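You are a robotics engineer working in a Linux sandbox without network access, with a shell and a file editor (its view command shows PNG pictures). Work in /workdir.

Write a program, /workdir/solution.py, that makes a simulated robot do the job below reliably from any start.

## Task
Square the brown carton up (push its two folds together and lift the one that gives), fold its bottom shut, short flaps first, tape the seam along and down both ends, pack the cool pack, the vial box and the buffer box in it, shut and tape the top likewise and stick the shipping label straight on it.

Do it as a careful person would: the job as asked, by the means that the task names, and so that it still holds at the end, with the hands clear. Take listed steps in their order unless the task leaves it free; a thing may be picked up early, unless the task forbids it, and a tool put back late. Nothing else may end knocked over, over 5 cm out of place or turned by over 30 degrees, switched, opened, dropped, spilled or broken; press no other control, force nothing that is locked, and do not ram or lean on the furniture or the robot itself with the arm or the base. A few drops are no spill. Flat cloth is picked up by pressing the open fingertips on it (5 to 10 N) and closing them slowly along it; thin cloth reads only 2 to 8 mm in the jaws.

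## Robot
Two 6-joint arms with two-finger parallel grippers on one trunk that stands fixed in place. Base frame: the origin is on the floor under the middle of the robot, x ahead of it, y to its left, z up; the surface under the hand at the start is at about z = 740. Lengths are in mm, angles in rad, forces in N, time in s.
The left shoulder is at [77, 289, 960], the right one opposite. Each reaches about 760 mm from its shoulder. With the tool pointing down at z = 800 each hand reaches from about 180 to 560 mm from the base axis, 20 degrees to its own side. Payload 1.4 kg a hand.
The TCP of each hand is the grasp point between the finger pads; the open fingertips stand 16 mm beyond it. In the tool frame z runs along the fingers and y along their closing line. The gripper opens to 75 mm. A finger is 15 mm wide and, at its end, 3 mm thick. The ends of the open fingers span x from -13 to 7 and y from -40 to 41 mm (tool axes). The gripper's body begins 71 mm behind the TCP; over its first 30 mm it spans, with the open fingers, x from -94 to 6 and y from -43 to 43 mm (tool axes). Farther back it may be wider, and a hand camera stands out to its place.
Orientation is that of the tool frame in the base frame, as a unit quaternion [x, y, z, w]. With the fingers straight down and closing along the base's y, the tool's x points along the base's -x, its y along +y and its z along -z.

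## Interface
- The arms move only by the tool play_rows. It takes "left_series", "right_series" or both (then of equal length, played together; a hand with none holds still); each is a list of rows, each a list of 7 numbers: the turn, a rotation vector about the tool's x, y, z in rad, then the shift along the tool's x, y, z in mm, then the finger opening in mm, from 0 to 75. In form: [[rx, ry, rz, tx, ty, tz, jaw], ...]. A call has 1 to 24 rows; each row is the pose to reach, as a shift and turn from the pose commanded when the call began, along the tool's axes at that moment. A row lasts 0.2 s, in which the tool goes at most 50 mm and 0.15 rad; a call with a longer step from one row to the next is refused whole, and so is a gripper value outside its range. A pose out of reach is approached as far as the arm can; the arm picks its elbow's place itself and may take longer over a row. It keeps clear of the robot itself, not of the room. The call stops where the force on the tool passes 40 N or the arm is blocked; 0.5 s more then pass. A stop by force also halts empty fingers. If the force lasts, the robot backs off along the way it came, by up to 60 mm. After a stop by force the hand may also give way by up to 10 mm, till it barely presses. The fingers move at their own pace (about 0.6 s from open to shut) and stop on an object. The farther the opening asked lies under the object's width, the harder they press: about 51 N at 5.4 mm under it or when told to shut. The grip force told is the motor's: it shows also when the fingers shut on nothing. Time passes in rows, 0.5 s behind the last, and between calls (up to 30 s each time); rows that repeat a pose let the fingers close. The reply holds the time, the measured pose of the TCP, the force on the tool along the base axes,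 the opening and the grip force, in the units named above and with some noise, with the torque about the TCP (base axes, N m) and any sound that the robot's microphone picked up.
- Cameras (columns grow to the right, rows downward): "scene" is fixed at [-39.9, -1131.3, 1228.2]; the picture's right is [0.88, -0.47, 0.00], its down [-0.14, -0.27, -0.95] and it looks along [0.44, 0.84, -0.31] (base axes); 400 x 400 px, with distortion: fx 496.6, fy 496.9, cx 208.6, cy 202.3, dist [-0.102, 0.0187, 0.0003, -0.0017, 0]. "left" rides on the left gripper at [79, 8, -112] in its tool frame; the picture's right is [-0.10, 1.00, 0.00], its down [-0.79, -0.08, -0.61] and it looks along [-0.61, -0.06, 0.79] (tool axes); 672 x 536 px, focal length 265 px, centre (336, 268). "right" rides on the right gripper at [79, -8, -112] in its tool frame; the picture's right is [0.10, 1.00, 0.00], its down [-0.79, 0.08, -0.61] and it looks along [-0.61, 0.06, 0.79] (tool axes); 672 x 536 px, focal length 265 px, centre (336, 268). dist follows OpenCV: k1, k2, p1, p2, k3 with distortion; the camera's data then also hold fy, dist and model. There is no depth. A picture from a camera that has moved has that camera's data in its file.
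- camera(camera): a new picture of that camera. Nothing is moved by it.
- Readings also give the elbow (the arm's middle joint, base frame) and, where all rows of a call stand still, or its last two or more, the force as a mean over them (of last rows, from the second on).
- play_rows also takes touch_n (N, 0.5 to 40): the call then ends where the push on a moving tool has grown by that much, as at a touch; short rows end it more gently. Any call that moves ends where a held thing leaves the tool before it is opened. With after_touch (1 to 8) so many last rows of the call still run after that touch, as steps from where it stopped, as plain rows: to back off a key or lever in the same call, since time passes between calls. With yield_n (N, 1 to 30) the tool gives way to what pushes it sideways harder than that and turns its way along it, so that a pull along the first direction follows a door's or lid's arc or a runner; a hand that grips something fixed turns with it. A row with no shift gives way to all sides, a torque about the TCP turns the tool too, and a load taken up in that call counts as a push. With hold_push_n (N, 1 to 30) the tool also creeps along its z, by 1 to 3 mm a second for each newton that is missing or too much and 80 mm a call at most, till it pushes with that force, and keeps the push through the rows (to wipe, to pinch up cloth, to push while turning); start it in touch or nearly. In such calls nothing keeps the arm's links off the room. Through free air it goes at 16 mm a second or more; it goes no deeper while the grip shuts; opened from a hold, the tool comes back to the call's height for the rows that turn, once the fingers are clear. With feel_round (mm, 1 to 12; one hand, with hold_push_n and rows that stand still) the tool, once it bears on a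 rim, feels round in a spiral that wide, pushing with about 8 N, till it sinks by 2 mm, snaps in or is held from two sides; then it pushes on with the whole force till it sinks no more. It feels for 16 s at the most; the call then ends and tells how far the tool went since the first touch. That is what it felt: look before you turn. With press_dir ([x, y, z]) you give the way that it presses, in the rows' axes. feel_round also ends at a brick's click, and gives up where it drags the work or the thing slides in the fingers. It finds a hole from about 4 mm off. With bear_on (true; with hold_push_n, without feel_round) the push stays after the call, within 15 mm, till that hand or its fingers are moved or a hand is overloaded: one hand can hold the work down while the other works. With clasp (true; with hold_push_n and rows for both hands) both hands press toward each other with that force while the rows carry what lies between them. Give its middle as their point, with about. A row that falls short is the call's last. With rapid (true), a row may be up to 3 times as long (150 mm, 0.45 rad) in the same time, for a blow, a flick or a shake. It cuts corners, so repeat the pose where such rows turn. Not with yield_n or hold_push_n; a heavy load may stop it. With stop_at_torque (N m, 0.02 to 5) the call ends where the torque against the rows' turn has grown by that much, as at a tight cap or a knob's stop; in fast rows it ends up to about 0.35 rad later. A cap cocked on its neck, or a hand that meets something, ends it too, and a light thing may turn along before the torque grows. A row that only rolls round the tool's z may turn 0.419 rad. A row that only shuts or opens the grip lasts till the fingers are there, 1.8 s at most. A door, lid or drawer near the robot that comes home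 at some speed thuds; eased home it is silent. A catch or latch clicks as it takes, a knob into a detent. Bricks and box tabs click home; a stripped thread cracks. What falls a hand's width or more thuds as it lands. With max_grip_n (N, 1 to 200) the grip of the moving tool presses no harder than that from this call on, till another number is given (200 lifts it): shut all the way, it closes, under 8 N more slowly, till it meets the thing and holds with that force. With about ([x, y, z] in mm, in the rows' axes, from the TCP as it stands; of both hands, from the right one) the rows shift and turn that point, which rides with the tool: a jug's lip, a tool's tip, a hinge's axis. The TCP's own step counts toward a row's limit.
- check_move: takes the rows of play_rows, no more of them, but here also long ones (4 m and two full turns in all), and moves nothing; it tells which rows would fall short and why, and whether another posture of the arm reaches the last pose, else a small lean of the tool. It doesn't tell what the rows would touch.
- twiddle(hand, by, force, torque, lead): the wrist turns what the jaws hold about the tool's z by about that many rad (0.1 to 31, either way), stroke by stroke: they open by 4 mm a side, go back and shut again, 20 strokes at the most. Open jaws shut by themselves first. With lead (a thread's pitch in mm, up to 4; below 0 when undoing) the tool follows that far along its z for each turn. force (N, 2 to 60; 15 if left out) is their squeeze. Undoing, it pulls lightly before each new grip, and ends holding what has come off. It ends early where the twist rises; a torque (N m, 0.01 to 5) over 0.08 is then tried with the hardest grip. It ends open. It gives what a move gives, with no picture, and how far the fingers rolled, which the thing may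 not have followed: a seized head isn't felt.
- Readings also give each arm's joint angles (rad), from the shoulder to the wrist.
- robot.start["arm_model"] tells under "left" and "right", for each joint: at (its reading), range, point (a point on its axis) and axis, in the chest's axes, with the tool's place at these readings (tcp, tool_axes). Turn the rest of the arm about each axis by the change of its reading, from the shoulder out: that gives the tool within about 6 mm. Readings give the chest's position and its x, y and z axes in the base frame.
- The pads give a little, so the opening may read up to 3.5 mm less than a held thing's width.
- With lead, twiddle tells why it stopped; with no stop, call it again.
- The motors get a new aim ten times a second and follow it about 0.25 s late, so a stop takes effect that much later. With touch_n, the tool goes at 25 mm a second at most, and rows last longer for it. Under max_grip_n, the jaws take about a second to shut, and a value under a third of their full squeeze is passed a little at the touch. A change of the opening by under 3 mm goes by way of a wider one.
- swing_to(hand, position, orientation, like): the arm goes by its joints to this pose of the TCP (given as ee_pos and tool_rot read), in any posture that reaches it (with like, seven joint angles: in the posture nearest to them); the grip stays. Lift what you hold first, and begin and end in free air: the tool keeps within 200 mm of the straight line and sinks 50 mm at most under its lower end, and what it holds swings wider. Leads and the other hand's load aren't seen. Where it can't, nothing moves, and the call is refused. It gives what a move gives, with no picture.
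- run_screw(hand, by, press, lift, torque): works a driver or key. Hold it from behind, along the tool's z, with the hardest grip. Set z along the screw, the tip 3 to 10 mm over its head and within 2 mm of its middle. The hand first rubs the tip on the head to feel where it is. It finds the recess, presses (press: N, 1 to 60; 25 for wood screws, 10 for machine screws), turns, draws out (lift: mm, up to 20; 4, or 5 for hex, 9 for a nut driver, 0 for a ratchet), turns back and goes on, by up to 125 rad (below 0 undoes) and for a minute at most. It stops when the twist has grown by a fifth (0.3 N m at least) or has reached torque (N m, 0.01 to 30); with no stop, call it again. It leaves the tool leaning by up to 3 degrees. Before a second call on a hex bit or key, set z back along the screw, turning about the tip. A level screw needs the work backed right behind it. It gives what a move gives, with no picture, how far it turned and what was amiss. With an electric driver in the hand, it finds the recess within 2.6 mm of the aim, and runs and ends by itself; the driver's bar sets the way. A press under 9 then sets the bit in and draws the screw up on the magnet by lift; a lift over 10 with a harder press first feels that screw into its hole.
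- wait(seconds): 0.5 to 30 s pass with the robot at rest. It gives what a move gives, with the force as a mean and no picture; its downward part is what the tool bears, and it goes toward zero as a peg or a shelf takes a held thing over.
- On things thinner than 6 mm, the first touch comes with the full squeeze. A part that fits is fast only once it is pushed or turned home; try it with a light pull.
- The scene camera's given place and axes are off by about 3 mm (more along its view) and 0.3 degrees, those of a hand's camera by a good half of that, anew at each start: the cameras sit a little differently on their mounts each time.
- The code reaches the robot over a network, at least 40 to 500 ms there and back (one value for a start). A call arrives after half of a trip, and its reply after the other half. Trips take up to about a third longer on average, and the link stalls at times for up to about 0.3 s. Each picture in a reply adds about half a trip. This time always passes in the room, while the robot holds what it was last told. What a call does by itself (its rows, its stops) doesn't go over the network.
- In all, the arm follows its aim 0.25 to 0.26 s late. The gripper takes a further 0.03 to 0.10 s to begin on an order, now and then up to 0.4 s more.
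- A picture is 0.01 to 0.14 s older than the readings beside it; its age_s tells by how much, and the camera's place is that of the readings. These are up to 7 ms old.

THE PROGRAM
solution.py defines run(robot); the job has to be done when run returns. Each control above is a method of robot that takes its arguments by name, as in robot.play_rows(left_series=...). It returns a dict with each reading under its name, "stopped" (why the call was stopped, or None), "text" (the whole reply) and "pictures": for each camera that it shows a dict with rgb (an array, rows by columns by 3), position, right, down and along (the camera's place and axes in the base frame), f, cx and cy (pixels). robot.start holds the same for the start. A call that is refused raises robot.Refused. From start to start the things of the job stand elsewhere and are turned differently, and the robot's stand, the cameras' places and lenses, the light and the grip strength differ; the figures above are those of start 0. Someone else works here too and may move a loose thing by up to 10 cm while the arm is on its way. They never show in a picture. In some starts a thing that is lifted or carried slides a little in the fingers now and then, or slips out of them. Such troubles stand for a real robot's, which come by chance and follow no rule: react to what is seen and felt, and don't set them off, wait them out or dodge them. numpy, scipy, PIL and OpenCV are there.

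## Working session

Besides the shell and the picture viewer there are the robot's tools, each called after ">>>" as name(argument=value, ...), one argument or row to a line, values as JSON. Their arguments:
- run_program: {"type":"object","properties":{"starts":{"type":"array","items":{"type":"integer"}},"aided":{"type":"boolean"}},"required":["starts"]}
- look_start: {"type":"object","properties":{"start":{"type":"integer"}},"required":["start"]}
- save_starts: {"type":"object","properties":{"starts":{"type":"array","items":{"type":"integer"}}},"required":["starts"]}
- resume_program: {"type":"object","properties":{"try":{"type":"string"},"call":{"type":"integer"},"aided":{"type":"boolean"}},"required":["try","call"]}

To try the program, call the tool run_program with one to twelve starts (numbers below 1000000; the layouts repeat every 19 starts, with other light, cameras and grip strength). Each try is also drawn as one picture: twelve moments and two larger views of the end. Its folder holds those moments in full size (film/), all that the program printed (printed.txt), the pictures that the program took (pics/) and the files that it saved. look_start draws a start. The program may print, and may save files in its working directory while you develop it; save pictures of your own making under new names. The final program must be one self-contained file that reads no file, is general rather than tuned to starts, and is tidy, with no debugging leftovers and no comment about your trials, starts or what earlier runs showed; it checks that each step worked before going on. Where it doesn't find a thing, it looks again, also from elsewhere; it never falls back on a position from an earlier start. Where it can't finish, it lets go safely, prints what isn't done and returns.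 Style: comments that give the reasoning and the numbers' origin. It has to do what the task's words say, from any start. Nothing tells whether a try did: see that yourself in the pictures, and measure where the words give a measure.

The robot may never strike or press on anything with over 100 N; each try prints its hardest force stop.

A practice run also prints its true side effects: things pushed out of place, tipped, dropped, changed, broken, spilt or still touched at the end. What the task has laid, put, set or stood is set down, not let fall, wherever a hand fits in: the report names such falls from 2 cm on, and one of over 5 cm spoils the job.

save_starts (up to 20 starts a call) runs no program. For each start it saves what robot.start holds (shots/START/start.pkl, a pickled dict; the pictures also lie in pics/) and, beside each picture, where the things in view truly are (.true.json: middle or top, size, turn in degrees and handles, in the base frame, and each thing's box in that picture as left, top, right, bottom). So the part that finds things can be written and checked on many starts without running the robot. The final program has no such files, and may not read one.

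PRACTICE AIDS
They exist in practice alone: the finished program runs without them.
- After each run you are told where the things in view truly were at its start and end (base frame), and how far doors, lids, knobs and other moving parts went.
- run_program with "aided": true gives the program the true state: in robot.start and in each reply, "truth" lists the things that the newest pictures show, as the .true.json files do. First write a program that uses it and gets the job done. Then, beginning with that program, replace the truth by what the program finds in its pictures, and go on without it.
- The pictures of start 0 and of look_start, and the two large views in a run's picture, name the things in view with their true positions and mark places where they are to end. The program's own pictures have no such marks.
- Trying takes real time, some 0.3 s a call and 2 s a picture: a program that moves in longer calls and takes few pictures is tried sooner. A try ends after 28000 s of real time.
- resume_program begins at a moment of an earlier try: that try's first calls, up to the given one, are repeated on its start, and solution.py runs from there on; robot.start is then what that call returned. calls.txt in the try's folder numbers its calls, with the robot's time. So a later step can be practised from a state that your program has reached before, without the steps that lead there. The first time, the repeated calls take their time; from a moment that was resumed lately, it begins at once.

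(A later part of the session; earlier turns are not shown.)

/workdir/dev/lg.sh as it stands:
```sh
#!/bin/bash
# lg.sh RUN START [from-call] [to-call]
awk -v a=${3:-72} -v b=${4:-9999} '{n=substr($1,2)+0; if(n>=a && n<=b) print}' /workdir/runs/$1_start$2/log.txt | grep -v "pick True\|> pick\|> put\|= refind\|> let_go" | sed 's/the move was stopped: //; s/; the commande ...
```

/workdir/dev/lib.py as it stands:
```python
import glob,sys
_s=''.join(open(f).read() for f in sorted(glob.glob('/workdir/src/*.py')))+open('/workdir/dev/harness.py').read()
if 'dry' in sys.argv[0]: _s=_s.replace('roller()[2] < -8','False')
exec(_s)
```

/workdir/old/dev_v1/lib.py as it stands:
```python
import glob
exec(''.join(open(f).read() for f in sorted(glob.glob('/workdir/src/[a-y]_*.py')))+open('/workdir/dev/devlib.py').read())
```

```bash
cd /workdir && dev/lg.sh 079 28 150 | tail -60
```

```text
#285 t593 heard snap
#297 t616 = measure (from 293) stilts [372.8 1.2] 1.9° s0.86 sk -0.9 fl [90. 90. 92. 90.] | err [-0.7 -0.8 -0.4] 0.1° walls 89.6 b 96,95,90,90 t 0,0,0,2
#297 t616 = taped_halves False True
#297 t616 > steer [373. 0. 740.] 2.062031945148499 [78.5 38. 0. ] [1. 0. 0.]
#300 t624 confirm carton s0.91 [ 1.3 -0.2] s0.93 [ 1.5 -0.1] || err [-0.7 -0.8 -0.4] 0.1°
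#310 t648 = measure (from 307) stilts [363. -3.6] -38.3° s0.92 sk -1.2 fl [90. 90. 91. 91.] | err [-0.5 -2.1 0.3] 0.2° walls 89.6 b 95,94,90,90 t 0,0,0,0
#310 t648 = taped_halves False False
#310 t648 > steer [373. 0. 740.] 0.6678775357678255 [-25. 113.5 0. ] [0. 1. 0.]
#313 t654 confirm carton s0.86 [ 1.1 -0.5] s0.85 [ 1.1 -0.6] || err [-0.5 -2.1 0.3] 0.2°
#320 t670 = measure (from 317) stilts [367.4 3.8] 4.5° s0.90 sk -0.6 fl [90. 90. 92. 89.] | err [-1.1 -1.7 0.4] 0.2° walls 89.6 b 94,93,90,90 t 0,0,0,0
#320 t670 = taped_halves True False
#320 t670 > hold_down 
#322 t677 confirm carton s0.95 [ 1. -0.4] s0.95 [ 1. -0.5] || err [-1.1 -1.7 0.4] 0.2°
#327 t685 > tape_half 
#335 t698 confirm tape gun s0.95 [-0.4 0.2] s0.95 [-0.4 0.2] || err [-2.8 -2.2] 0.7°
#343 t713 gauge [ 0.1 0.2 -23.9] (array([-2. , -2.2, 4.6]), 98) 21.5
#345 t717 roller [ 0.7 -139.9 -47.1] > [ 0.8 -139.7 -53.4]
#346 t721 heard rip
#349 t725 roller [ 6.7 -120.8 27.5] > [ -0.4 -123.9 20.7]
#351 t728 roller [ -6.3 -89.4 11.4] > [ -0.2 -92.3 20. ]
#352 t730 heard rip
#356 t739 heard snap
#358 t744 heard thud
#358 t744 STOPPED stopped in row 16 (right hand): the held thing left the tool
#360 t746 FAILED stopped in row 16 (right hand): the held thing left the tool play:438 < move:442 < tape_half:2164 < seal:2241 < seal_bottom:2837
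#365 t757 = measure (from 362) stilts [367.9 5.3] 4.5° s0.90 sk -0.3 fl [90. 90. 91. 89.] | err [-0.6 -1.2 0.4] 0.1° walls 89.6 b 94,94,90,90 t 0,0,0,0
#365 t757 > recover_gun 
#365 t757 > search tape gun [ 428.9 -339.2 740. ] 
#373 t776 = search roll [ 335.3 -186. ] -113.6° s0.74 | true {'centre': [338.0, -248.0, 827.0], 'yaw': 71.0, 'tilt': 90}
#373 t776 > search tape gun [ 335.3 -186. 739.9] 
#385 t805 = search roll [ 334.5 -184.8] -113.0° s0.78 | true {'centre': [338.0, -248.0, 827.0], 'yaw': 71.0, 'tilt': 90}
#385 t805 > roll_gun 
#385 t805 FAILED the tape gun has fallen where it cannot be picked up roll_gun:2694 < recover_gun:2704 < seal_bottom:2834
#389 t822 = measure (from 386) stilts [368. 5.3] 4.5° s0.94 sk -0.2 fl [90. 90. 91. 90.] | err [-0.5 -1.2 0.3] 0.1° walls 89.6 b 94,94,90,90 t 0,0,0,0
#389 t822 > recover_gun 
#389 t822 > search tape gun [ 334.5 -184.8 739.9] 
#401 t848 = search roll [ 335.3 -185.1] -113.3° s0.75 | true {'centre': [338.0, -248.0, 827.0], 'yaw': 71.0, 'tilt': 90}
#401 t848 > search tape gun [ 335.3 -185.1 739.9] 
#413 t877 = search roll [ 335. -184.7] -113.4° s0.70 | true {'centre': [338.0, -248.0, 827.0], 'yaw': 71.0, 'tilt': 90}
#413 t877 > roll_gun 
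#413 t877 FAILED the tape gun has fallen where it cannot be picked up roll_gun:2694 < recover_gun:2704 < seal_bottom:2834
#414 t888 STEP return_gun
#418 t894 > search tape gun [ 335. -184.7 739.9] 1
#430 t920 = search roll [ 334.4 -185. ] -113.1° s0.69 | true {'centre': [338.0, -248.0, 827.0], 'yaw': 71.0, 'tilt': 90}
#430 t920 FAILED the tape gun cannot be taken take_gun:2091 < station_gun:2712 < return_gun:2886
#431 t926 > recover_gun 
#431 t926 > search tape gun [ 334.4 -185. 739.9] 
#443 t949 = search roll [ 334.6 -185. ] -113.1° s0.77 | true {'centre': [338.0, -248.0, 827.0], 'yaw': 71.0, 'tilt': 90}
#443 t949 > search tape gun [ 334.6 -185. 739.9] 
#455 t978 = search roll [ 334.5 -185.7] -113.0° s0.81 | true {'centre': [338.0, -248.0, 827.0], 'yaw': 71.0, 'tilt': 90}
#455 t978 > roll_gun 
#455 t978 FAILED the tape gun has fallen where it cannot be picked up roll_gun:2694 < recover_gun:2704 < return_gun:2880
#456 t985 > recover_gun 
#456 t985 > search tape gun [ 334.5 -185.7 739.9] 
#468 t1009 = search roll [ 334. -184.7] -112.6° s0.74 | true {'centre': [338.0, -248.0, 827.0], 'yaw': 71.0, 'tilt': 90}
#468 t1009 > search tape gun [ 334. -184.7 739.9] 
#480 t1038 = search roll [ 335.1 -185.9] -113.5° s0.77 | true {'centre': [338.0, -248.0, 827.0], 'yaw': 71.0, 'tilt': 90}
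#480 t1038 > roll_gun 
#480 t1038 FAILED the tape gun has fallen where it cannot be picked up roll_gun:2694 < recover_gun:2704 < return_gun:2880
#482 t1046 end real 1385 cpu 150 rss 299
```

View /workdir/runs/079_start28/film.png

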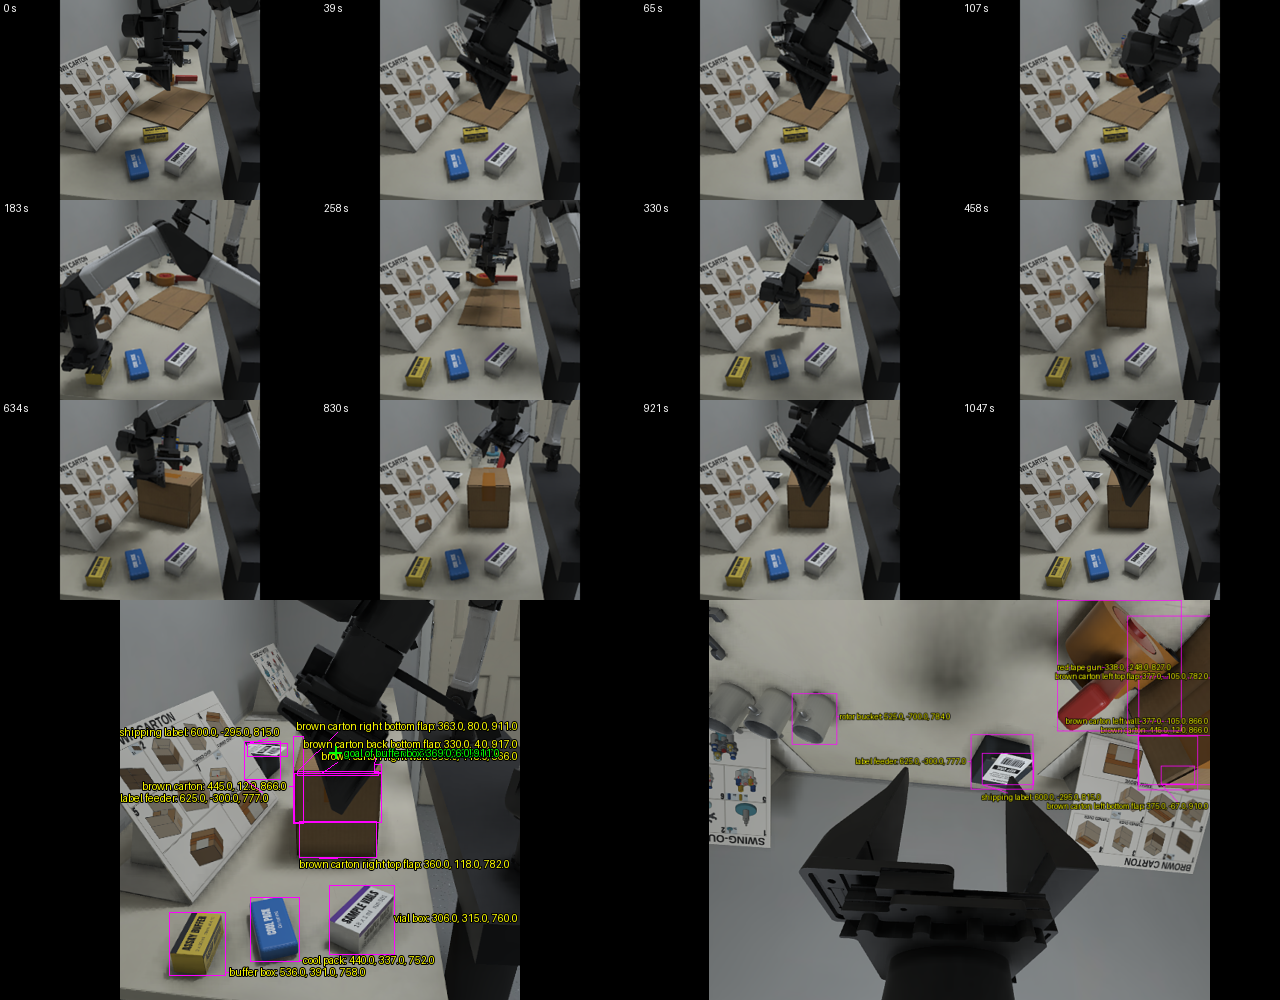

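```bash
cd /workdir && dev/lg.sh 079 31 100 | grep -v "confirm\|= measure" | tail -50; nproc; free -m
```

```text
#106 t201 > drag [378. -85. 740.]@0
#159 t286 > review 
#172 t310 > push_folds_together [376. -19. 740.]@1
#188 t337 = push_folds_together 108.89391091122617
#188 t337 > raise_walls [376. -19. 740.]@1 1 108.89391091122617 15
#202 t376 STEP seal_bottom
#202 t376 > clasp 
#220 t416 = taped_halves False False
#220 t416 > fold_short_flaps 152
#234 t457 = taped_halves False False
#234 t457 > fold_long_flaps False
#256 t493 > tape_half 
#271 t519 STOPPED stopped in row 21 (right hand): the held thing left the tool
#273 t521 FAILED stopped in row 21 (right hand): the held thing left the tool play:438 < move:442 < tape_half:2139 < seal:2247 < seal_bottom:2837
#281 t536 > recover_gun 
#281 t536 > search tape gun [ 402.1 -363.4 740. ] 
#285 t546 = search roll [ 420.9 -471.7] 87.6° s0.71 | true {'centre': [393.0, -470.0, 789.0], 'yaw': 88.0, 'tilt': 90}
#285 t546 > search tape gun [ 420.9 -471.7 739.8] 
#289 t553 = search roll [ 420.8 -471.8] 87.3° s0.58 | true {'centre': [393.0, -470.0, 789.0], 'yaw': 88.0, 'tilt': 90}
#289 t553 > roll_gun 
#309 t588 > search tape gun [ 400. -420. 740.] 
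#313 t596 = search [ 396.1 -401. ] 165.1° s0.95 | err [-0.9 -3. ] 0.1°
#313 t596 > search tape gun [ 396.1 -401. 739.8] 
#317 t601 = search [ 396.1 -401. ] 165.0° s0.95 | err [-0.9 -3. ] -0.0°
#335 t629 FAILED a hand does not get to its place settle:469 < _set:3035 < put:1657 < station_gun:2716 < seal_bottom:2836
#350 t658 > recover_gun 
#350 t658 > search tape gun [ 394.2 -401. 739.6] 
#354 t667 = search [ 383.5 -398.9] 165.6° s0.95 | err [-1.5 -2.9] -0.4°
#354 t667 > search tape gun [ 383.5 -398.9 739.8] 
#358 t673 = search [ 383.6 -398.7] 165.7° s0.95 | err [-1.4 -2.7] -0.3°
#382 t712 = taped_halves False False
#382 t712 > fold_long_flaps False
#405 t749 > tape_half 
#422 t777 gauge [ 1.1 -0. 1.4] (array([-0.8, -0.6, -2.5]), 91) 21.7
#424 t781 STOPPED stopped in row 2 (right hand): the held thing left the tool
#426 t782 FAILED stopped in row 2 (right hand): the held thing left the tool play:438 < settle:463 < _set:3034 < tape_half:2142 < seal:2247 < seal_bottom:2837
#434 t796 STEP return_gun
#438 t800 > search tape gun [ 388.4 -186.9 740. ] 1
#442 t806 = search [ 489. -379.1] 102.9° s0.90 | err [-2. -3.1] -0.1°
#488 t878 end real 1170 cpu 82 rss 304
2
               total        used        free      shared  buff/cache   available
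Mem:            3984         354        3494          13         360        3630
Swap:              0           0           0
```

```bash
cd /workdir && cat src/l_label.py; dev/lg.sh 079 25 100 | grep -n "FAILED\|STOPPED\|STEP\|thud"; dev/lg.sh 079 29 100 | grep -n "FAILED\|STOPPED\|STEP\|thud"
```

```text
# ----------------------------------------------------------------- labelling

PINCH = 12.0        # how far the fingertips reach onto the label's free end, which stands out by 23 mm
LABEL_X = -35.0     # the middle of the near long flap, so that the label lies flat beside the seam


def pinch_pose(frame, place, pitch, swivel):
    """Fingers along the label and pitched down, one above it and one below. They may be
    swivelled in their pads' plane, which leaves the label's bend as it is."""
    return pointing(frame, place, ry(rad(pitch)) @ rz(rad(swivel)) @ axes(X, Y))


def peel_way(body):
    """The poses before the label, close before it, at its free end and pulled up from there; and
    the least swivel (degrees) with which the wrist reaches them."""
    frame, back = body.things['label'].frame @ Pose((PINCH - 57, 0, Label.HEIGHT)), ry(rad(35)) @ -X
    for swivel in (0, 5, 10, 15, 20):
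        poses = [pinch_pose(frame, place, 35, swivel) for place in (55 * back + 12 * Z, 33 * back, (-12, 0, 3), (0, 0, 0), (30, 0, 83), (-20, 0, 140))]
        if min(map(body.right.room, poses)) > 0.05:
            break
    return poses, swivel


def peel(body):
    right = body.right
    for _ in range(3):
        planned = body.things['label']
        label = refind(body, 'label', look_round(body, planned.frame.p + Label.HEIGHT * Z, 230, [right]), [right])
        if label.frame.gap(planned.frame)[0] < 15:
            break
    before, near, under, end, up, away = peel_way(body)[0]
    travel(body, {right: before}, 26)
    body.move({right: [near]}, 15)
    body.settle(right)
    body.move({right: [under, end]}, 8)
    body.settle(right)
    body.fingers(right, 0, 5, max_grip_n=200)
    right.pinching = True
    body.move({right: [up]}, 5)
    body.move({right: [away, right.eased(Pose((*away.p[:2], TABLE + 270), away.R))]}, 15)


def unpeel(body):
    """Lays a label that could not be stuck on back on its feeder."""
    right = body.right
    before, near, under, end, up, away = peel_way(body)[0]
    travel(body, {right: away})
    body.move({right: [up, end + 8 * Z]}, 8)
    right.pinching = False
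    body.fingers(right, 26)
    body.move({right: [near, before]}, 8)


def stick(body):
    """Lets the hanging label's far end touch the lid and lowers the pinched end round that. The
    left hand holds it down while the right one lets go."""
    left, right = body.both
    lid = body.things['carton'].lid
    frame, swivel = lid @ Pose((LABEL_X, 0, 0), rz(np.pi / 2)), peel_way(body)[1]

    def at(slope, up=0.0):
        """It hangs from the fingers at a slope of 48 degrees, with 101 mm between its ends.
        Swivelled fingers have to stay steeper, to keep their roots off the lid."""
        pitch = np.interp(slope, (10, 48), (31 + 0.6 * swivel, 35))
        return pinch_pose(frame, ry(rad(slope)) @ (-101, 0, 0) + (57, 0, up), pitch, swivel)

    def finger(y, up=0.0):
        return pointing(lid, (LABEL_X, y, up), leaning(32))

    travel(body, {right: at(48, 70), left: rest_pose('left')})
    confirm(body, 'carton', right)
    body.move({right: [at(48, 25)]}, 15)
    body.settle(right)
    right.pinching = False      # from its first touch on, the label belongs to the lid
    body.move({right: [at(48, 8)] + [at(slope) for slope in (48, 40, 32, 24, 16, 8, 3)]}, 8)
    body.play({left: route(body, left, finger(60, 70), 0)}, {left: 0})
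    body.move({left: [finger(35, 20)]}, 20)
    body.settle(left)
    body.press({left: (TIP, [(finger(y, up), -force * Z) for y, up, force in (
        (35, 10, 0), (35, 3, 0), (35, 0, 2), (35, 0, 6), (35, 0, 6), (35, 0, 2), (35, 10, 0), (20, 14, 0), (5, 12, 0),
        (5, 3, 0), (5, 0, 2), (5, 0, 6), (5, 0, 6))])})
    end = right.meant
    body.move({right: [end + 4 * Z] * 2}, jaws={right: 10})
    body.move({right: [end + lid.R @ (0, -10, 5), end + lid.R @ (0, -25, 6)]}, 4)
    body.move({right: [end + lid.R @ (0, -70, 40)]}, 15)
    body.press({left: (TIP, [(finger(5, up), -force * Z) for up, force in ((0, 2), (5, 0), (20, 0), (50, 0))])})
    rest(body, right)


def smooth(body, frame):
    """Dabs the label down all over with both fingertips; rubbing would drag it."""
    left = body.left

    def at(along, across, up):
        return pointing(frame, (along, across, up), rz(-np.pi / 2) @ outward(1, 20))

    travel(body, {left: left.eased(at(35, 0, 60)), body.right: rest_pose('right')}, 24)
    body.move({left: [at(35, 0, 16)]}, 20)
    body.settle(left)
    body.press({left: (TIP, [(at(along, across, up), -force * Z)
                             for along, across in ((35, 0), (35, 24), (35, -24), (0, -24), (0, 24), (-15, 0), (-35, 0), (-35, 24), (-35, -24))
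                             for up, force in ((14, 0), (4, 0), (0, 3), (0, 7), (0, 7), (0, 2), (14, 0))])})
    body.move({left: [left.eased(left.meant + 50 * Z)]})


def stuck_label(body):
    """The label as it lies on the lid (its frame, x to the left), or None."""
    box, views = measure(body, body.things['carton'])
    label = Label(box.lid @ Pose((LABEL_X, 0, 0), rz(np.pi / 2)))
    label.x[3] = box.lid.p[2] - TABLE - Label.HEIGHT
    label.spread[3] = 2
    return label.frame + Label.HEIGHT * Z if fit(label, views).support > 0.45 else None
11:#164 t283 FAILED the tape gun cannot be taken take_gun:2091 < station_gun:2712 < make_room:2756 < square_up:2800
26:#270 t457 STEP seal_bottom
75:#448 t818 STEP turn_over
83:#483 t897 STEP pack_items
105:#596 t1092 STEP seal_top
151:#771 t1446 STEP label_carton
154:#787 t1471 STOPPED stopped in row 1 (right hand): the force on the tool passed its limit at 40 N (the readings are from after the stop)
155:#789 t1473 FAILED stopped in row 1 (right hand): the force on the tool passed its limit at 40 N (the readings are from after the stop) play:438 < fingers:445 < peel:2403 < label_carton:2866
159:#826 t1560 FAILED the label is not to be seen search:1507 < refind:1515 < peel:2394 < label_carton:2866
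163:#860 t1643 FAILED the label is not to be seen search:1507 < refind:1515 < peel:2394 < label_carton:2866
164:#861 t1649 STEP return_gun
10:#175 t369 STEP seal_bottom
57:#337 t714 STOPPED stopped in row 3 (right hand): the force on the tool passed its limit at 40 N (the readings are from after the stop)
58:#339 t716 FAILED stopped in row 3 (right hand): the force on the tool passed its limit at 40 N (the readings are from after the stop) play:438 < move:442 < put:1656 < tape_half:2165 < seal:2241 < seal_bottom:28
67:#356 t754 STEP turn_over
75:#391 t836 STEP pack_items
94:#493 t1052 STEP seal_top
140:#666 t1415 STEP label_carton
150:#719 t1529 STEP return_gun
```

```bash
cd /workdir && cat dev/calls.py; python3 dev/calls.py 079_start25 780 792 right | cut -c1-260; python3 dev/calls.py 079_start29 333 340 right | cut -c1-260; python3 dev/calls.py 079_start31 326 336 right | cut -c1-260
```

```text
import sys; sys.path.insert(0,'/workdir/dev')
from lib import *
np.set_printoptions(precision=0,suppress=True,linewidth=220)
d,a,b=sys.argv[1],int(sys.argv[2]),int(sys.argv[3]); hands=sys.argv[4:] or list(SIDE)
for n,r,g in pickle.load(open(f'/workdir/runs/{d}/calls.pkl','rb')):
    if a<=n<=b and 'left_width' in r:
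        o=f'#{n} t{r["t"]:.1f}'
        for h in hands:
            q=np.delete(np.array(r[h+'_joint angles']),2); p=forward(h,q)
            o+=f' | {h[0]} {p.p} w{r[h+"_width"]:.1f} g{r[h+"_grip_force"]:.0f} F{np.array(r[h+"_ft_force"])} q{np.round(1000*q).astype(int)}'
        print(o,r.get('heard') or '',(r.get('stopped') or '')[:60])
#780 t1463.0 | r [ 462. -415.  834.] w25.9 g0 F[-3.  0.  3.] q[-469  394 2510 -658 1349 1443]  
#781 t1464.0 | r [ 459. -415.  831.] w25.9 g0 F[ 2. -1. -2.] q[-471  394 2520 -661 1351 1443]  
#782 t1465.1 | r [ 461. -416.  836.] w25.9 g0 F[-1.  0. -2.] q[-471  384 2519 -665 1354 1443]  
#783 t1466.8 | r [ 487. -421.  817.] w25.9 g0 F[-3.  0.  2.] q[-449  522 2414 -703 1368 1454]  
#784 t1467.9 | r [ 491. -423.  817.] w25.9 g0 F[-1. -0.  1.] q[-447  531 2398 -700 1372 1457]  
#785 t1469.0 | r [ 486. -420.  814.] w25.9 g0 F[ 2. -2. -3.] q[-447  529 2414 -700 1370 1463]  
#786 t1470.0 | r [ 487. -420.  816.] w25.9 g0 F[-1.  0. -2.] q[-447  524 2407 -688 1365 1456]  
#787 t1471.0 | r [ 493. -422.  830.] w0.0 g58 F[-1.  0.  2.] q[-452  503 2407 -712 1347 1461]  stopped in row 1 (right hand): the force on the tool passed 
#788 t1471.8 | r [ 492. -422.  829.] w0.0 g58 F[-1.  0.  2.] q[-452  503 2407 -710 1347 1461]  
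#789 t1472.6 | r [ 493. -422.  830.] w0.0 g58 F[ 1. -1.  1.] q[-452  503 2407 -712 1347 1461]  
#790 t1473.8 | r [ 474. -418.  854.] w0.0 g58 F[ 4. -1. -3.] q[-469  363 2482 -651 1333 1450]  
#791 t1475.3 | r [ 471. -417.  902.] w0.0 g58 F[ 0.  0. -4.] q[-468  171 2442 -415 1335 1450]  
#792 t1476.7 | r [ 473. -418.  953.] w0.0 g58 F[-2.  1. -4.] q[-468   33 2337 -171 1335 1452]  
#333 t702.3 | r [ 385.  -24. 1160.] w22.0 g55 F[ 1.  0. -8.] q[1018 -164 2061 -351 2527  169]  
#334 t706.5 | r [ 412. -361. 1098.] w22.0 g56 F[-3.  1. -6.] q[-215 -541 2292   93 1587  426] snap 
#335 t710.5 | r [ 425. -527.  874.] w22.0 g56 F[-7.  6. -6.] q[-653  672 1344 1086 1578 1269]  
#336 t711.8 | r [ 430. -528.  841.] w22.0 g56 F[-0.  2. -2.] q[-654  712 1415  963 1559 1290]  
#337 t713.5 | r [ 436. -527.  813.] w0.0 g0 F[ 0. -1. -1.] q[-658  759 1463  855 1520 1288]  stopped in row 3 (right hand): the force on the tool passed 
#338 t714.5 | r [ 436. -526.  813.] w0.0 g0 F[ 0. -0. -0.] q[-658  759 1463  855 1518 1288]  
#339 t715.5 | r [ 436. -526.  813.] w0.0 g0 F[-1.  0.  0.] q[-658  759 1463  855 1518 1288]  
#340 t717.2 | r [ 440. -527.  814.] w74.7 g0 F[ 3. -2. -1.] q[-658  757 1464  841 1508 1292]  
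#326 t611.2 | r [ 436. -391.  765.] w59.7 g0 F[-5.  3.  1.] q[-251  866 1475  834 1541   12]  
#327 t612.3 | r [ 438. -392.  766.] w59.7 g0 F[-1.  0. -3.] q[-253  864 1471  833 1541   14]  
#328 t614.4 | r [ 440. -393.  769.] w21.8 g56 F[ 0. -0. -1.] q[-253  855 1471  829 1541   16]  
#329 t615.8 | r [ 442. -394.  795.] w21.7 g55 F[-0.  0. -6.] q[-255  805 1449  892 1541   14]  
#330 t617.1 | r [ 435. -393.  844.] w26.4 g29 F[ 1. -0. -6.] q[-255  728 1382 1058 1543    7]  
#331 t624.3 | r [ 370. -514.  848.] w21.6 g56 F[ 6. -5. -5.] q[-735  504 1733  899 1539 1445]  
#332 t625.6 | r [ 381. -510.  818.] w21.7 g55 F[ 1. -1.  3.] q[-740  564 1792  756 1464 1450]  
#333 t626.6 | r [ 378. -509.  801.] w21.6 g57 F[-1. -1.  4.] q[-737  600 1806  724 1475 1463]  
#334 t627.7 | r [ 376. -506.  799.] w21.6 g56 F[-1. -0.  2.] q[-737  602 1812  730 1475 1470]  
#335 t628.6 | r [ 378. -507.  799.] w21.6 g56 F[ 2. -2. -0.] q[-738  602 1813  719 1466 1470]  
#336 t629.8 | r [ 376. -505.  839.] w21.6 g57 F[ 0.  0. -7.] q[-740  520 1766  852 1464 1464]  
```

```bash
cd /workdir && cat src/b_room.py; sed -n '/^class Gun/,$p' src/d_shapes.py
```

```text
# ----------------------------------------------------------------- clearance

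def finger_corners(jaw, side):
    """A finger is a pyramid: 16 x 3 mm at its end, 96 x 33 mm at its root, 82 mm farther back."""
    return np.array([(x, side * (jaw / 2 + y), z) for z, back, thick in ((16, -10, 3), (-66, -90, 33))
                     for x in (back, 6) for y in (0, thick)], float)


def corners(low, high):
    return np.array(list(itertools.product(*zip(low, high))), float)


def balls_along(a, b, radius):
    count = int(np.linalg.norm(b - a) / 30) + 2
    return np.append(a, radius) + np.arange(count)[:, None] * np.append(b - a, 0) / (count - 1)


@functools.lru_cache(maxsize=100)
def hand_balls(jaw):
    """Balls (x, y, z, radius) in the tool frame that cover fingers, rails, housing and camera."""
    ends = np.vstack([finger_corners(jaw, side).reshape(2, 4, 3).transpose(1, 0, 2) for side in (-1, 1)])
    rails = [balls_along(vec(x, -40, -78), vec(x, 40, -78), 12) for x in (-80, -42, -4)]
    return np.vstack([balls_along(tip, root, 1) for tip, root in ends] + rails + [
        balls_along(vec(-44, 0, -110), vec(-44, 0, -175), 35), balls_along(vec(0, 0, -135), vec(55, 0, -135), 13),
        [(84, 0, -122, 31)]])


def placed(pose, balls):
    return np.hstack([pose @ balls[:, :3], balls[:, 3:]])


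def link_balls(hand, q):
    """Balls that cover the upper arm, the forearm, the wrist and the motor that stands out of it."""
    (shoulder, elbow, pitch, wrist), _ = chain(hand, q)
    plane = rz(-SIDE[hand] * q[0])
    knee = pitch - 245 * (plane @ ry(q[1] + q[2]))[:, 2]
    motor = wrist - 60 * (plane @ ry(q[1:4].sum()))[:, 0]
    return np.vstack([balls_along(shoulder, elbow, 42), balls_along(elbow, knee, 45), balls_along(knee, pitch, 36),
                      balls_along(pitch, wrist, 40), [(*motor, 36)]])


def arm_balls(arm, q, jaw=None):
    """The arm at these readings, with what it holds."""
    hand = np.vstack([hand_balls(arm.jaw if jaw is None else jaw), arm.held])
    return np.vstack([placed(arm.errors.foot(), link_balls(arm.hand, q)), placed(arm.tool(q), hand)])


def ball_gap(a, b):
    return (cdist(a[:, :3], b[:, :3]) - a[:, 3:] - b[:, 3]).min()


class Block:
    """An obstacle between two corners given in its own frame, widened in x and y by a rounded rim."""

    def __init__(self, frame, low, high, rim=0.0):
        self.frame, self.low, self.high, self.rim = frame, vec(*low), vec(*high), rim

    def gaps(self, balls):
        def joined(a, b):       # the signed distance from a corner, given those from its two faces
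            return np.hypot(np.maximum(a, 0), np.maximum(b, 0)) + np.minimum(np.maximum(a, b), 0)
        points = (balls[:, :3] - self.frame.p) @ self.frame.R
        x, y, z = np.maximum(self.low - points, points - self.high).T
        return joined(joined(x, y) - self.rim, z) - balls[:, 3]

    def gap(self, balls):
        return self.gaps(balls).min()

    def balls(self):
        """Points along its lower and upper edges."""
        ring = np.array([self.low, (self.high[0], *self.low[1:]), (*self.high[:2], self.low[2]), (self.low[0], self.high[1], self.low[2])])
        points = []
        for k, (a, b) in enumerate(zip(ring, np.roll(ring, -1, axis=0))):
            out = rz(k * np.pi / 2) @ -Y * self.rim
            points += list(np.linspace(a, b, int(np.linalg.norm(b - a) / 22) + 2) + out)
            points += [b + rz(turn) @ out for turn in rad((22, 45, 68)) if self.rim]
        points = np.vstack([points, np.array(points) + Z * (self.high[2] - self.low[2])])
        return np.c_[self.frame @ points, np.zeros(len(points))]


TABLE_TOP = Block(Pose(), (140, -2000, 0), (2000, 2000, TABLE))
# The robot's body and the arms' feet, as far out as check_move refuses to go.
TRUNK = [Block(Pose(), (-100, -440, 0), (165, 440, 872))] + [Block(Pose(), (60, y, 0), (60, y, 1000), 60) for y in (-300, 300)]
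# Till the table has been surveyed: things up to 90 mm high anywhere, and a leaflet that leans
# back by 28 degrees from a line 520 mm ahead.
UNSEEN = {'things': Block(Pose(), (140, -2000, 0), (2000, 2000, TABLE + 90)),
          'leaflet': Block(Pose((520, 0, TABLE), ry(rad(28))), (0, -2000, -100), (500, 2000, 330))}


def gap_to(things, balls):
    return min((thing.gap(balls) for thing in things), default=1000.0)


def guarded_balls(hand, q):
    """The arm as the robot's guard sees it: by its readings, and with the fingers open."""
    return np.vstack([link_balls(hand, q), placed(forward(hand, q), hand_balls(OPEN))])


def trunk_gap(hand, q):
    return gap_to(TRUNK, guarded_balls(hand, q)[10:])


def arms_gap(joints):
    """The gap (mm) between the arms at these readings ({arm: q}). The guard stops them at 22 mm or less."""
    return ball_gap(*[np.vstack([guarded_balls(arm.hand, q), placed(arm.tool(q), arm.held)]) for arm, q in joints.items()])


def clearance(body, arm, q, jaw=None, alone=False):
    """The least gap (mm) to the table, the things on it, the robot's body and, unless alone, its other arm."""
    other = body.arms[OTHER[arm.hand]]
    return min(gap_to([TABLE_TOP, *body.things.values()], arm_balls(arm, q, jaw)[4:]), trunk_gap(arm.hand, q),
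               1000 if alone else arms_gap({arm: q, other: other.goal}) - 22)


def rest_pose(hand):
    return Pose((330, 420 * SIDE[hand], 1020), ry(-rad(28)) @ DOWN)


def route(body, arm, pose, jaw=None, margin=20.0):
    """Joint rows to a pose through free air: direct, or by way of raised poses. Near its ends
    the way may be as tight as the ends themselves."""
    start, end = arm.goal, arm.reach(pose)
    jaw = max(arm.jaw, jaw or 0)

    def raised(q, rise):
        return arm.joints(arm.eased(arm.tool(q) + rise * Z))

    def ways():
        yield []
        for rise in (50, 110, 190):
            yield from ([raised(end, rise)], [raised(start, rise)], [raised(start, rise), raised(end, rise)])
        rest = arm.joints(rest_pose(arm.hand))
        yield from ([rest], [raised(start, 100), rest, raised(end, 100)])

    tight = [clearance(body, arm, q, jaw) - 3 for q in (start, end)]
    best = -np.inf, None
    for way in ways():
        if all(joint_room(q) > 0.02 for q in way):
            stops = [start] + way + [end]
            path = np.vstack([np.linspace(a, b, int(np.abs(b - a).max() / 0.1) + 2)[1:] for a, b in zip(stops, stops[1:])])
            spare = min(clearance(body, arm, q, jaw)
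                        - min(margin, tight[0] + 40 * np.abs(q - start).max(), tight[1] + 40 * np.abs(q - end).max())
                        for q in path)
            best = max(best, (spare, path), key=lambda option: option[0])
            if spare >= 0:
                break
    if best[0] < -0.75 * margin:
        raise Failed(f'the {arm.hand} arm finds no free way to {np.round(pose.p)}')
    return list(best[1])


def travel(body, poses, jaw=None):
    """Takes hands through free air to poses ({arm: pose}): together where their ways keep apart,
    else in turn. An idle arm that is in the way goes to its rest."""
    def play(paths, jaw):
        for arm in paths:
            arm.trim = np.zeros(6)
        body.play(paths, None if jaw is None else {arm: jaw for arm in paths}, {arm: np.zeros(6) for arm in paths})

    def free_route(arm):
        other = body.arms[OTHER[arm.hand]]
        try:
            rows = route(body, arm, poses[arm], jaw)
        except Failed:
            return None
        return rows if arms_gap({arm: rows[-1], other: other.goal}) > 30 else None

    paths = {arm: free_route(arm) for arm in poses}
    if len(poses) == 2 and all(paths.values()) and all(
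            arms_gap({arm: rows[round(t * (len(rows) - 1))] for arm, rows in paths.items()}) > 40 for t in np.linspace(0.05, 1, 15)):
        return play(paths, jaw)
    first, *second = sorted(poses, key=lambda arm: not paths[arm])
    other = body.arms[OTHER[first.hand]]
    if not paths[first] and not other.busy:
        play({other: route(body, other, rest_pose(other.hand))}, None)
    play({first: paths[first] or route(body, first, poses[first], jaw)}, jaw)
    if second:
        play({other: route(body, other, poses[other], jaw)}, jaw)


def rest(body, *arms):
    travel(body, {arm: rest_pose(arm.hand) for arm in arms})
class Gun(Shape):
    """The red hub and handle of the tape gun as it lies on its side, with x from handle to roller."""
    colour = 'red'
    name, width = 'tape gun', 22.0
    HUB, ROLLER = vec(37, 8, 54), vec(143, -52, 29)
    weight, balance = 6.0, vec(15, -5, 25)      # N, from the arm's sag under it; and where that acts

    def parts(self):
        return [drum(self.HUB, 37, 53, 54), corners((-152, -27, 13), (-24, -9, 45))]

    def bounds(self):
        return [((37, 8, 0), (37, 8, 58), 55), ((-152, -28, 0), (-24, -7, 45)), ((-45, -25, 0), (0, 25, 5)),
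                ((80, -45, 0), (115, 0, 54)), ((115, -64, 0), (155, -28, 54))]


class FallenGun(Shape):
    """The roll, handle and roller of a gun that has slipped and come to rest in another way."""
    colour, name, weight, enough = 'red or tape', Gun.name, Gun.weight, 0.45
    PARTS = [drum(Gun.HUB, 55, 4, 54), corners((-152, -27, 13), (-24, -9, 45)), drum(Gun.ROLLER, 11.5, 4, 54)]
    # It rests on its roll or roller together with the handle's end, or on its hub.
    TURNS = {'roll': ry(-rad(21.4)) @ rx(-np.pi / 2), 'roller': ry(-rad(6.9)) @ rx(np.pi / 2), 'hub': rx(np.pi)}

    def __init__(self, frame, rests_on):
        super().__init__(frame)
        self.rests_on, self.lie = rests_on, self.touching(self.TURNS[rests_on])
        self.width, self.balance = Gun.width if rests_on == 'hub' else 32.0, self.lie @ Gun.balance

    @classmethod
    def touching(cls, turn):
        """The gun's own frame, so turned, when its lowest point is at height zero."""
        points = np.vstack(cls.PARTS + [drum(Gun.HUB, 15, 0, 58)])
        return Pose(-Z * (points @ turn[2]).min(), turn)

    def parts(self):
        return [self.lie @ part for part in self.PARTS]

    def bounds(self):
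        return [(part.min(axis=0) - (0, 4, 0), part.max(axis=0) + (0, 4, 0)) for part in self.parts()]


class Label(Shape):
    """The label on its feeder; x runs along it from the end that stands free."""
    colour = 'paper'
    HEIGHT = 75.0

    def parts(self):
        return [corners((-57, -38, self.HEIGHT - 0.1), (57, 38, self.HEIGHT))]

    def bounds(self):
        return [((-34, -60, 0), (86, 60, self.HEIGHT)), ((-57, -38, self.HEIGHT - 3), (0, 38, self.HEIGHT))]


def outline(view, solids):
    """Points on the solids' common outline, each as a blend of two corners, with its outward normal."""
    cover, found, first = np.zeros((HIGH, WIDE), np.uint8), [], 0
    for solid in solids:
        pixels, near = np.clip(view.project(solid), -9000, 9000), view.depth(solid) < 20
        hull = cv2.convexHull(pixels.astype(np.float32), returnPoints=False).ravel()
        cv2.fillConvexPoly(cover, np.round(pixels[hull] * 8).astype(np.int32), 1, shift=3)
        for a, b in zip(hull, np.roll(hull, -1)):
            count = min(int(np.linalg.norm(pixels[b] - pixels[a]) / 5 + 0.5), 60)
            if count and not (near[a] or near[b]):
                normal = unit(pixels[b] - pixels[a])[::-1] * (1, -1)
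                found += [(first + a, first + b, (k + 0.5) / count, *normal) for k in range(count)]
        first += len(solid)
    found = np.reshape(found, (-1, 5))
    blend = np.zeros((len(found), first))
    blend[np.arange(len(found)), found[:, 0].astype(int)] = 1 - found[:, 2]
    blend[np.arange(len(found)), found[:, 1].astype(int)] = found[:, 2]
    pixels, normals = view.project(blend @ np.vstack(solids)), found[:, 3:]
    keep = ((pixels > 4) & (pixels < (WIDE - 5, HIGH - 5))).all(axis=1)
    for out, blocked in ((2.5, cover > 0), (0, view.hidden)):
        column, row = np.round(pixels[keep] + out * normals[keep]).astype(int).T
        keep[keep] = ~blocked[row, column]
    return blend[keep], pixels[keep], normals[keep]


def outline_misses(view, shape, slopes, reach):
    """How far (pixels) the shape's outline lies beyond the colour's edge, where one is within
    reach; the derivatives of that by the parameters and by the view's turn and shift; and the
    number of outline points in sight."""
    solids = shape.solids()
    blend, pixels, normals = outline(view, solids)
    if not len(pixels):
        return np.zeros(0), np.zeros((0, len(shape.x))), np.zeros((0, 6)), 0
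    steps = np.arange(-int(2 * reach) - 5, int(2 * reach) + 6) / 2
    lines = (pixels[:, None] + normals[:, None] * steps[:, None]).astype(np.float32)
    sure, contrast, hidden = (cv2.remap(image, lines, None, cv2.INTER_LINEAR, borderMode=cv2.BORDER_REPLICATE).astype(float)
                              for image in (*view.tone(shape.colour), view.hidden.view(np.uint8)))
    fall = np.maximum(contrast[:, 3:-7] - contrast[:, 7:-3], 0)
    real = (sure[:, :-10] - sure[:, 10:] > 115) & (hidden[:, :-10] + hidden[:, 10:] == 0)
    fall = fall * real
    best = (fall * np.exp(-(steps[5:-5] / reach) ** 2)).argmax(axis=1)
    around = fall * (np.abs(np.arange(fall.shape[1]) - best[:, None]) <= 3)
    around = np.maximum(around - 0.5 * around.max(axis=1, keepdims=True), 0)
    found = around.sum(axis=1) > 0
    miss = -(around[found] @ steps[5:-5]) / around[found].sum(axis=1)

    points, normals = blend[found] @ np.vstack(solids), normals[found]
    local = (points - view.pose.p) @ view.pose.R
    by_point = np.c_[normals, -(normals * local[:, :2]).sum(axis=1) / local[:, 2]] @ view.pose.R.T * view.f / local[:, 2:]
    by_shape = (by_point * (blend[found] @ slopes)).sum(axis=2).T
    by_view = np.c_[np.cross(by_point, points - view.pose.p) / 1000, -by_point]
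    return miss, by_shape, by_view, len(pixels)


def fit(shape, views, reaches=(24, 16, 10, 6, 4, 3, 3)):
    """Moves the shape onto its outline in the views, and notes how much of that it finds. Each
    view may be off by a little of its own: 2 mrad and 0.7 mm."""
    first, count = shape.x.copy(), len(shape.x)
    for reach in reaches:
        normal, gradient = np.diag(shape.spread ** -2.0), (shape.x - first) / shape.spread ** 2
        good, total, by_corner = 0, 0, shape.slopes()
        for view in views:
            miss, by_shape, by_view, seen = outline_misses(view, shape, by_corner, reach)
            weight = 0.5 / (1 + (2.5 * miss / reach) ** 2) / max(1, reach / 4)
            slopes = np.c_[by_shape, by_view]
            both, pull = slopes.T @ (slopes * weight[:, None]), slopes.T @ (weight * miss)
            share = np.linalg.solve(both[count:, count:] + np.diag([1 / 4] * 3 + [2] * 3), both[count:, :count]).T
            normal += both[:count, :count] - share @ both[count:, :count]
            gradient += pull[:count] - share @ pull[count:]
            good, total = good + (np.abs(miss) < 2.5).sum(), total + seen
        shape.x -= np.linalg.solve(normal, gradient)
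    shape.support = good / max(total, 25)
    return shape
```

```bash
cd /workdir && cat dev/harness.py | cut -c1-220; ls runs/079_start28; sed -n 358,366p runs/079_start28/calls.txt | cut -c1-200
```

```text
# ================================================================ DEV HARNESS
import pickle, os, sys, time, glob, types, traceback
cv2.setNumThreads(1)
np.set_printoptions(precision=1,suppress=True,linewidth=200)
_m=sys.modules['sol']=types.ModuleType('sol')
for _k,_v in list(globals().items()):
    if isinstance(_v,type) and _v.__module__==Pose.__module__ and _k!='Pose' and _v.__module__!='builtins' or _k in('Shape','FallenGun','Flat','Box','Item','Gun','Label','Block','Ground','Plan','Arm','ArmErrors','View'):
Pose.__module__='sol'; _m.Pose=Pose
D=types.SimpleNamespace(key=None,n=0,t=0,truth={},fresh={},views=[],states={},step=0,body=None,plan=None,log=None,depth=0,calls=[],stop=None,cap=1250)
def note(*a):
    if D.log: print(f'#{D.n} t{D.t:.0f}','  '*D.depth,*a,file=D.log,flush=True)
class Spy:
    def __init__(s,robot): s.r=robot; s.start=robot.start; s.Refused=robot.Refused; s.see(robot.start)
    def see(s,r):
        D.t=r.get('t',D.t)
        for t in r.get('truth') or []: D.truth[t['name']]=t; D.fresh[t['name']]=D.n
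        if 'left_joint angles' in r: D.key=(round(r['t'],1),*r['left_joint angles'])
        else: D.key=None
    def __getattr__(s,name):
        def f(**k):
            if D.n>D.cap: raise SystemExit
            r=getattr(s.r,name)(**k); D.n+=1; s.see(r)
            if name!='camera':
                D.calls.append((D.n,{a:b for a,b in r.items() if a not in('pictures','truth','text')},{a.hand:(a.goal.copy(),a.push.copy()) for a in D.body.both}))
                if r.get('heard'): note('heard',r['heard'])
                if r.get('stopped'): note('STOPPED',r['stopped'])
            return r
        return f
def keep():
    b=D.body
    if D.key and D.plan and not any(a.push.any() for a in b.both):
        D.states[D.key]=pickle.dumps(dict(n=D.n,step=D.step,arms=b.arms,things=b.things,plan={k:v for k,v in vars(D.plan).items() if k not in('ground','zone')},truth=D.truth))
def dump():
    pickle.dump(D.states,open('states.pkl','wb')); pickle.dump(D.views,open('views.pkl','wb')); pickle.dump(D.calls,open('calls.pkl','wb'))
    if D.plan: pickle.dump((D.plan.ground.room.astype(np.float16),D.plan.zone),open('plan.pkl','wb'))
def tpose(t,z=None): return Pose((*t['centre'][:2],t['centre'][2] if z is None else z),rz(rad(t.get('yaw',0))))
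def flat_truth(T):
    if 'brown carton' in T: t=T['brown carton']; return Pose((*t['centre'][:2],TABLE),rz(rad(t['yaw']+90)))
    for k,off in (('left',35),('back',-150),('right',-185)):
        w=T.get(f'brown carton {k} wall')
        if w: Q=rz(np.arctan2(-w['axis'][1],-w['axis'][0])); return Pose(vec(*w['centre'][:2],TABLE)-Q@(0,off,0),Q)
def off(s,T=None):
    T=T or D.truth
    if s is None: return 'none'
    o='%s %.1f° s%.2f'%(s.frame.p[:2],deg(s.frame.yaw),s.support)
    try:
        if isinstance(s,Box):
            o=s.stance+' '+o+' sk %.1f fl %s'%(deg(s.x[4]),deg(s.x[5:]).round())
            l,r=(vec(*T[f'brown carton {k} wall']['centre']) for k in('left','right')); d=l-r
            o+=' | err %s %.1f° walls %s'%(s.middle.p-(l+r)/2,deg(wrap(s.frame.yaw-np.arctan2(d[1],d[0])+np.pi/2,np.pi)),T['brown carton left wall']['now'])
            for e in('bottom','top'): o+=' '+e[0]+' '+','.join('%d'%T[f'brown carton {k} {e} flap']['now'] for k in('left','right','front','back'))
            return o
        if isinstance(s,Flat): F,per=flat_truth(T),2*np.pi
        elif isinstance(s,FallenGun): return s.rests_on+' '+o+' | true %s'%{k:T['red tape gun'][k] for k in('centre','yaw','tilt')}
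        elif isinstance(s,Gun): F,per=tpose(T['red tape gun']),2*np.pi
        elif isinstance(s,Label): F,per=tpose(T['shipping label'])@Pose(R=rz(np.pi/2)),np.pi
        else: F,per=tpose(T[s.name]),np.pi
        return o+' | err %s %.1f°'%(s.frame.p[:2]-F.p[:2],deg(wrap(s.frame.yaw-F.yaw,per)))
    except (KeyError,AttributeError): return o
def brief(x):
    if isinstance(x,Arm): return x.hand
    if isinstance(x,Pose): return '%s@%.0f'%(x.p.round(),deg(x.yaw))
    if isinstance(x,Shape): return off(x)
    if isinstance(x,(str,bool,int,float,np.bool_)): return str(x)
    if isinstance(x,np.ndarray) and x.size<8: return str(x)
    if isinstance(x,tuple) and x and isinstance(x[0],Shape): return off(x[0])
    return ''
def traced(name,args=True,save=False):
    f=globals()[name]
    def g(*a,**k):
        if save: keep()
        if args: note('>',name,*[brief(x) for x in a if not isinstance(x,Shape)])
        if D.stop==name: raise SystemExit
        D.depth+=1; n=D.n
        try: r=f(*a,**k)
        finally: D.depth-=1
        if isinstance(r,list): note('=',name,*r)
        elif brief(r): note('=',name,*([] if args else [x for x in a if isinstance(x,str)]+[f'(from {n})']),brief(r))
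        return r
    globals()[name]=g
for _k in 'pick put haul drag push_folds_together raise_walls bend_again clasp steer fold_short_flaps fold_long_flaps hold_down tape_half lay_in peel stick smooth search let_go review roll_gun recover_gun'.split(): trace
for _k in 'refind measure taped_halves seen_inside stuck_label'.split(): traced(_k,False,True)
_gauge=gauge_gun
def gauge_gun(b):
    g=b.right.grasp; _gauge(b); t=D.truth.get('red tape gun')
    note('gauge',(g.inv()@b.right.grasp).p,t and ((b.right.pose@b.right.grasp).inv()@t['centre']-(0,0,29),t['tilt']),b.right.width)
_stays=stays; _fit=fit
def stays(body,name,*arms):
    global fit
    t=body.things[name]; o=[]
    def fit(*a,**k):
        s=_fit(*a,**k); o.append('s%.2f %s'%(s.support,(s.frame.p-t.frame.p)[:2])); return s
    try: r=_stays(body,name,*arms)
    finally: fit=_fit
    note('confirm' if r else 'MOVED',name,*o,'||',off(t).split('|')[-1][:26]); return r
_settle=Body.settle
def _set(b,*arms,**k):
    r=b.right
    if r.thing and r.thing.name=='tape gun' and b.left.push.any():
        f=lambda:b.things['carton'].lid.inv()@r.pose@r.grasp@Gun.ROLLER
        p=f(); _settle(b,*arms,**k); note('roller',p,'>',f())
    else: _settle(b,*arms,**k)
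Body.settle=_set
_snap=snap_view
def snap_view(body,arm):
    v=_snap(body,arm); D.views.append(dict(n=D.n,hand=arm.hand,f=v.f,q=v.q,lean=v.lean,weight=v.weight,hidden=cv2.imencode('.png',np.uint8(v.hidden))[1],x=arm.errors.x,white=arm.white,truth={k:t for k,t in D.truth.items(
_attempt=attempt
def attempt(body,step,*a):
    def traced_step(*a):
        try: return step(*a)
        except (Failed,body.robot.Refused) as e: note('FAILED',e,' < '.join(f'{f.name}:{f.lineno}' for f in traceback.extract_tb(e.__traceback__)[::-1] if f.name not in('g','traced_step'))); raise
    D.step=step.__name__; note('STEP',D.step); keep()
    if D.stop==D.step: raise SystemExit
    r=_attempt(body,traced_step,*a)
    if D.step=='survey' and r[0]:
        D.plan=r[1]; note('places',D.plan.places['stilts'].p,brief(D.plan.places['flat']))
        for k,s in body.things.items():
            if isinstance(s,Shape): note(k,off(s))
    dump(); return r
_run=run; _Body=Body; _survey=survey
def resume(robot,body):
    for f in sorted(glob.glob('/workdir/runs/*/states.pkl'),key=os.path.getmtime,reverse=True):
        try: S=pickle.load(open(f,'rb'))
        except Exception: continue
        if D.key in S: break
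    else: raise RuntimeError('no state')
    S=pickle.loads(S[D.key]); D.n=S['n']; D.truth=S['truth']|D.truth
    for h,a in body.arms.items(): vars(a).update(vars(S['arms'][h]))
    body.things=S['things']; plan=Plan.__new__(Plan); vars(plan).update(S['plan']); plan.ground=Ground.__new__(Ground); plan.ground.grid=whole_table()
    room,plan.zone=pickle.load(open(f.replace('states','plan'),'rb')); plan.ground.room=room.astype(np.float32); D.plan=plan
    return S['step']
def run(robot):
    global Body,survey
    D.log=open('log.txt','w'); spy=Spy(robot); t0=time.time(); body=D.body=_Body(spy); Body=lambda r:body
    try:
        if D.t>0:
            step=resume(robot,body); names=[s.__name__ for _,s in STEPS]
            if 'custom' in globals(): return custom(body,D.plan)
            del STEPS[:names.index(step) if step in names else len(names)]
            def survey(*a): return D.plan
        _run(spy)
    except SystemExit: print('dev stop')
    except Exception: traceback.print_exc(); note(traceback.format_exc())
    finally: keep(); dump(); import resource; note('end real %.0f cpu %.0f rss %.0f'%(time.time()-t0,time.process_time(),resource.getrusage(0).ru_maxrss/1e3))
calls.pkl
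calls.txt
film.png
log.txt
plan.pkl
printed.txt
solution.py
states.pkl
views.pkl
358 744.1 s play_rows
359 745.0 s swing_to
360 746.0 s swing_to
361 747.7 s play_rows
362 751.1 s play_rows
363 756.9 s play_rows
364 757.1 s camera
365 757.5 s camera
366 763.6 s play_rows
```

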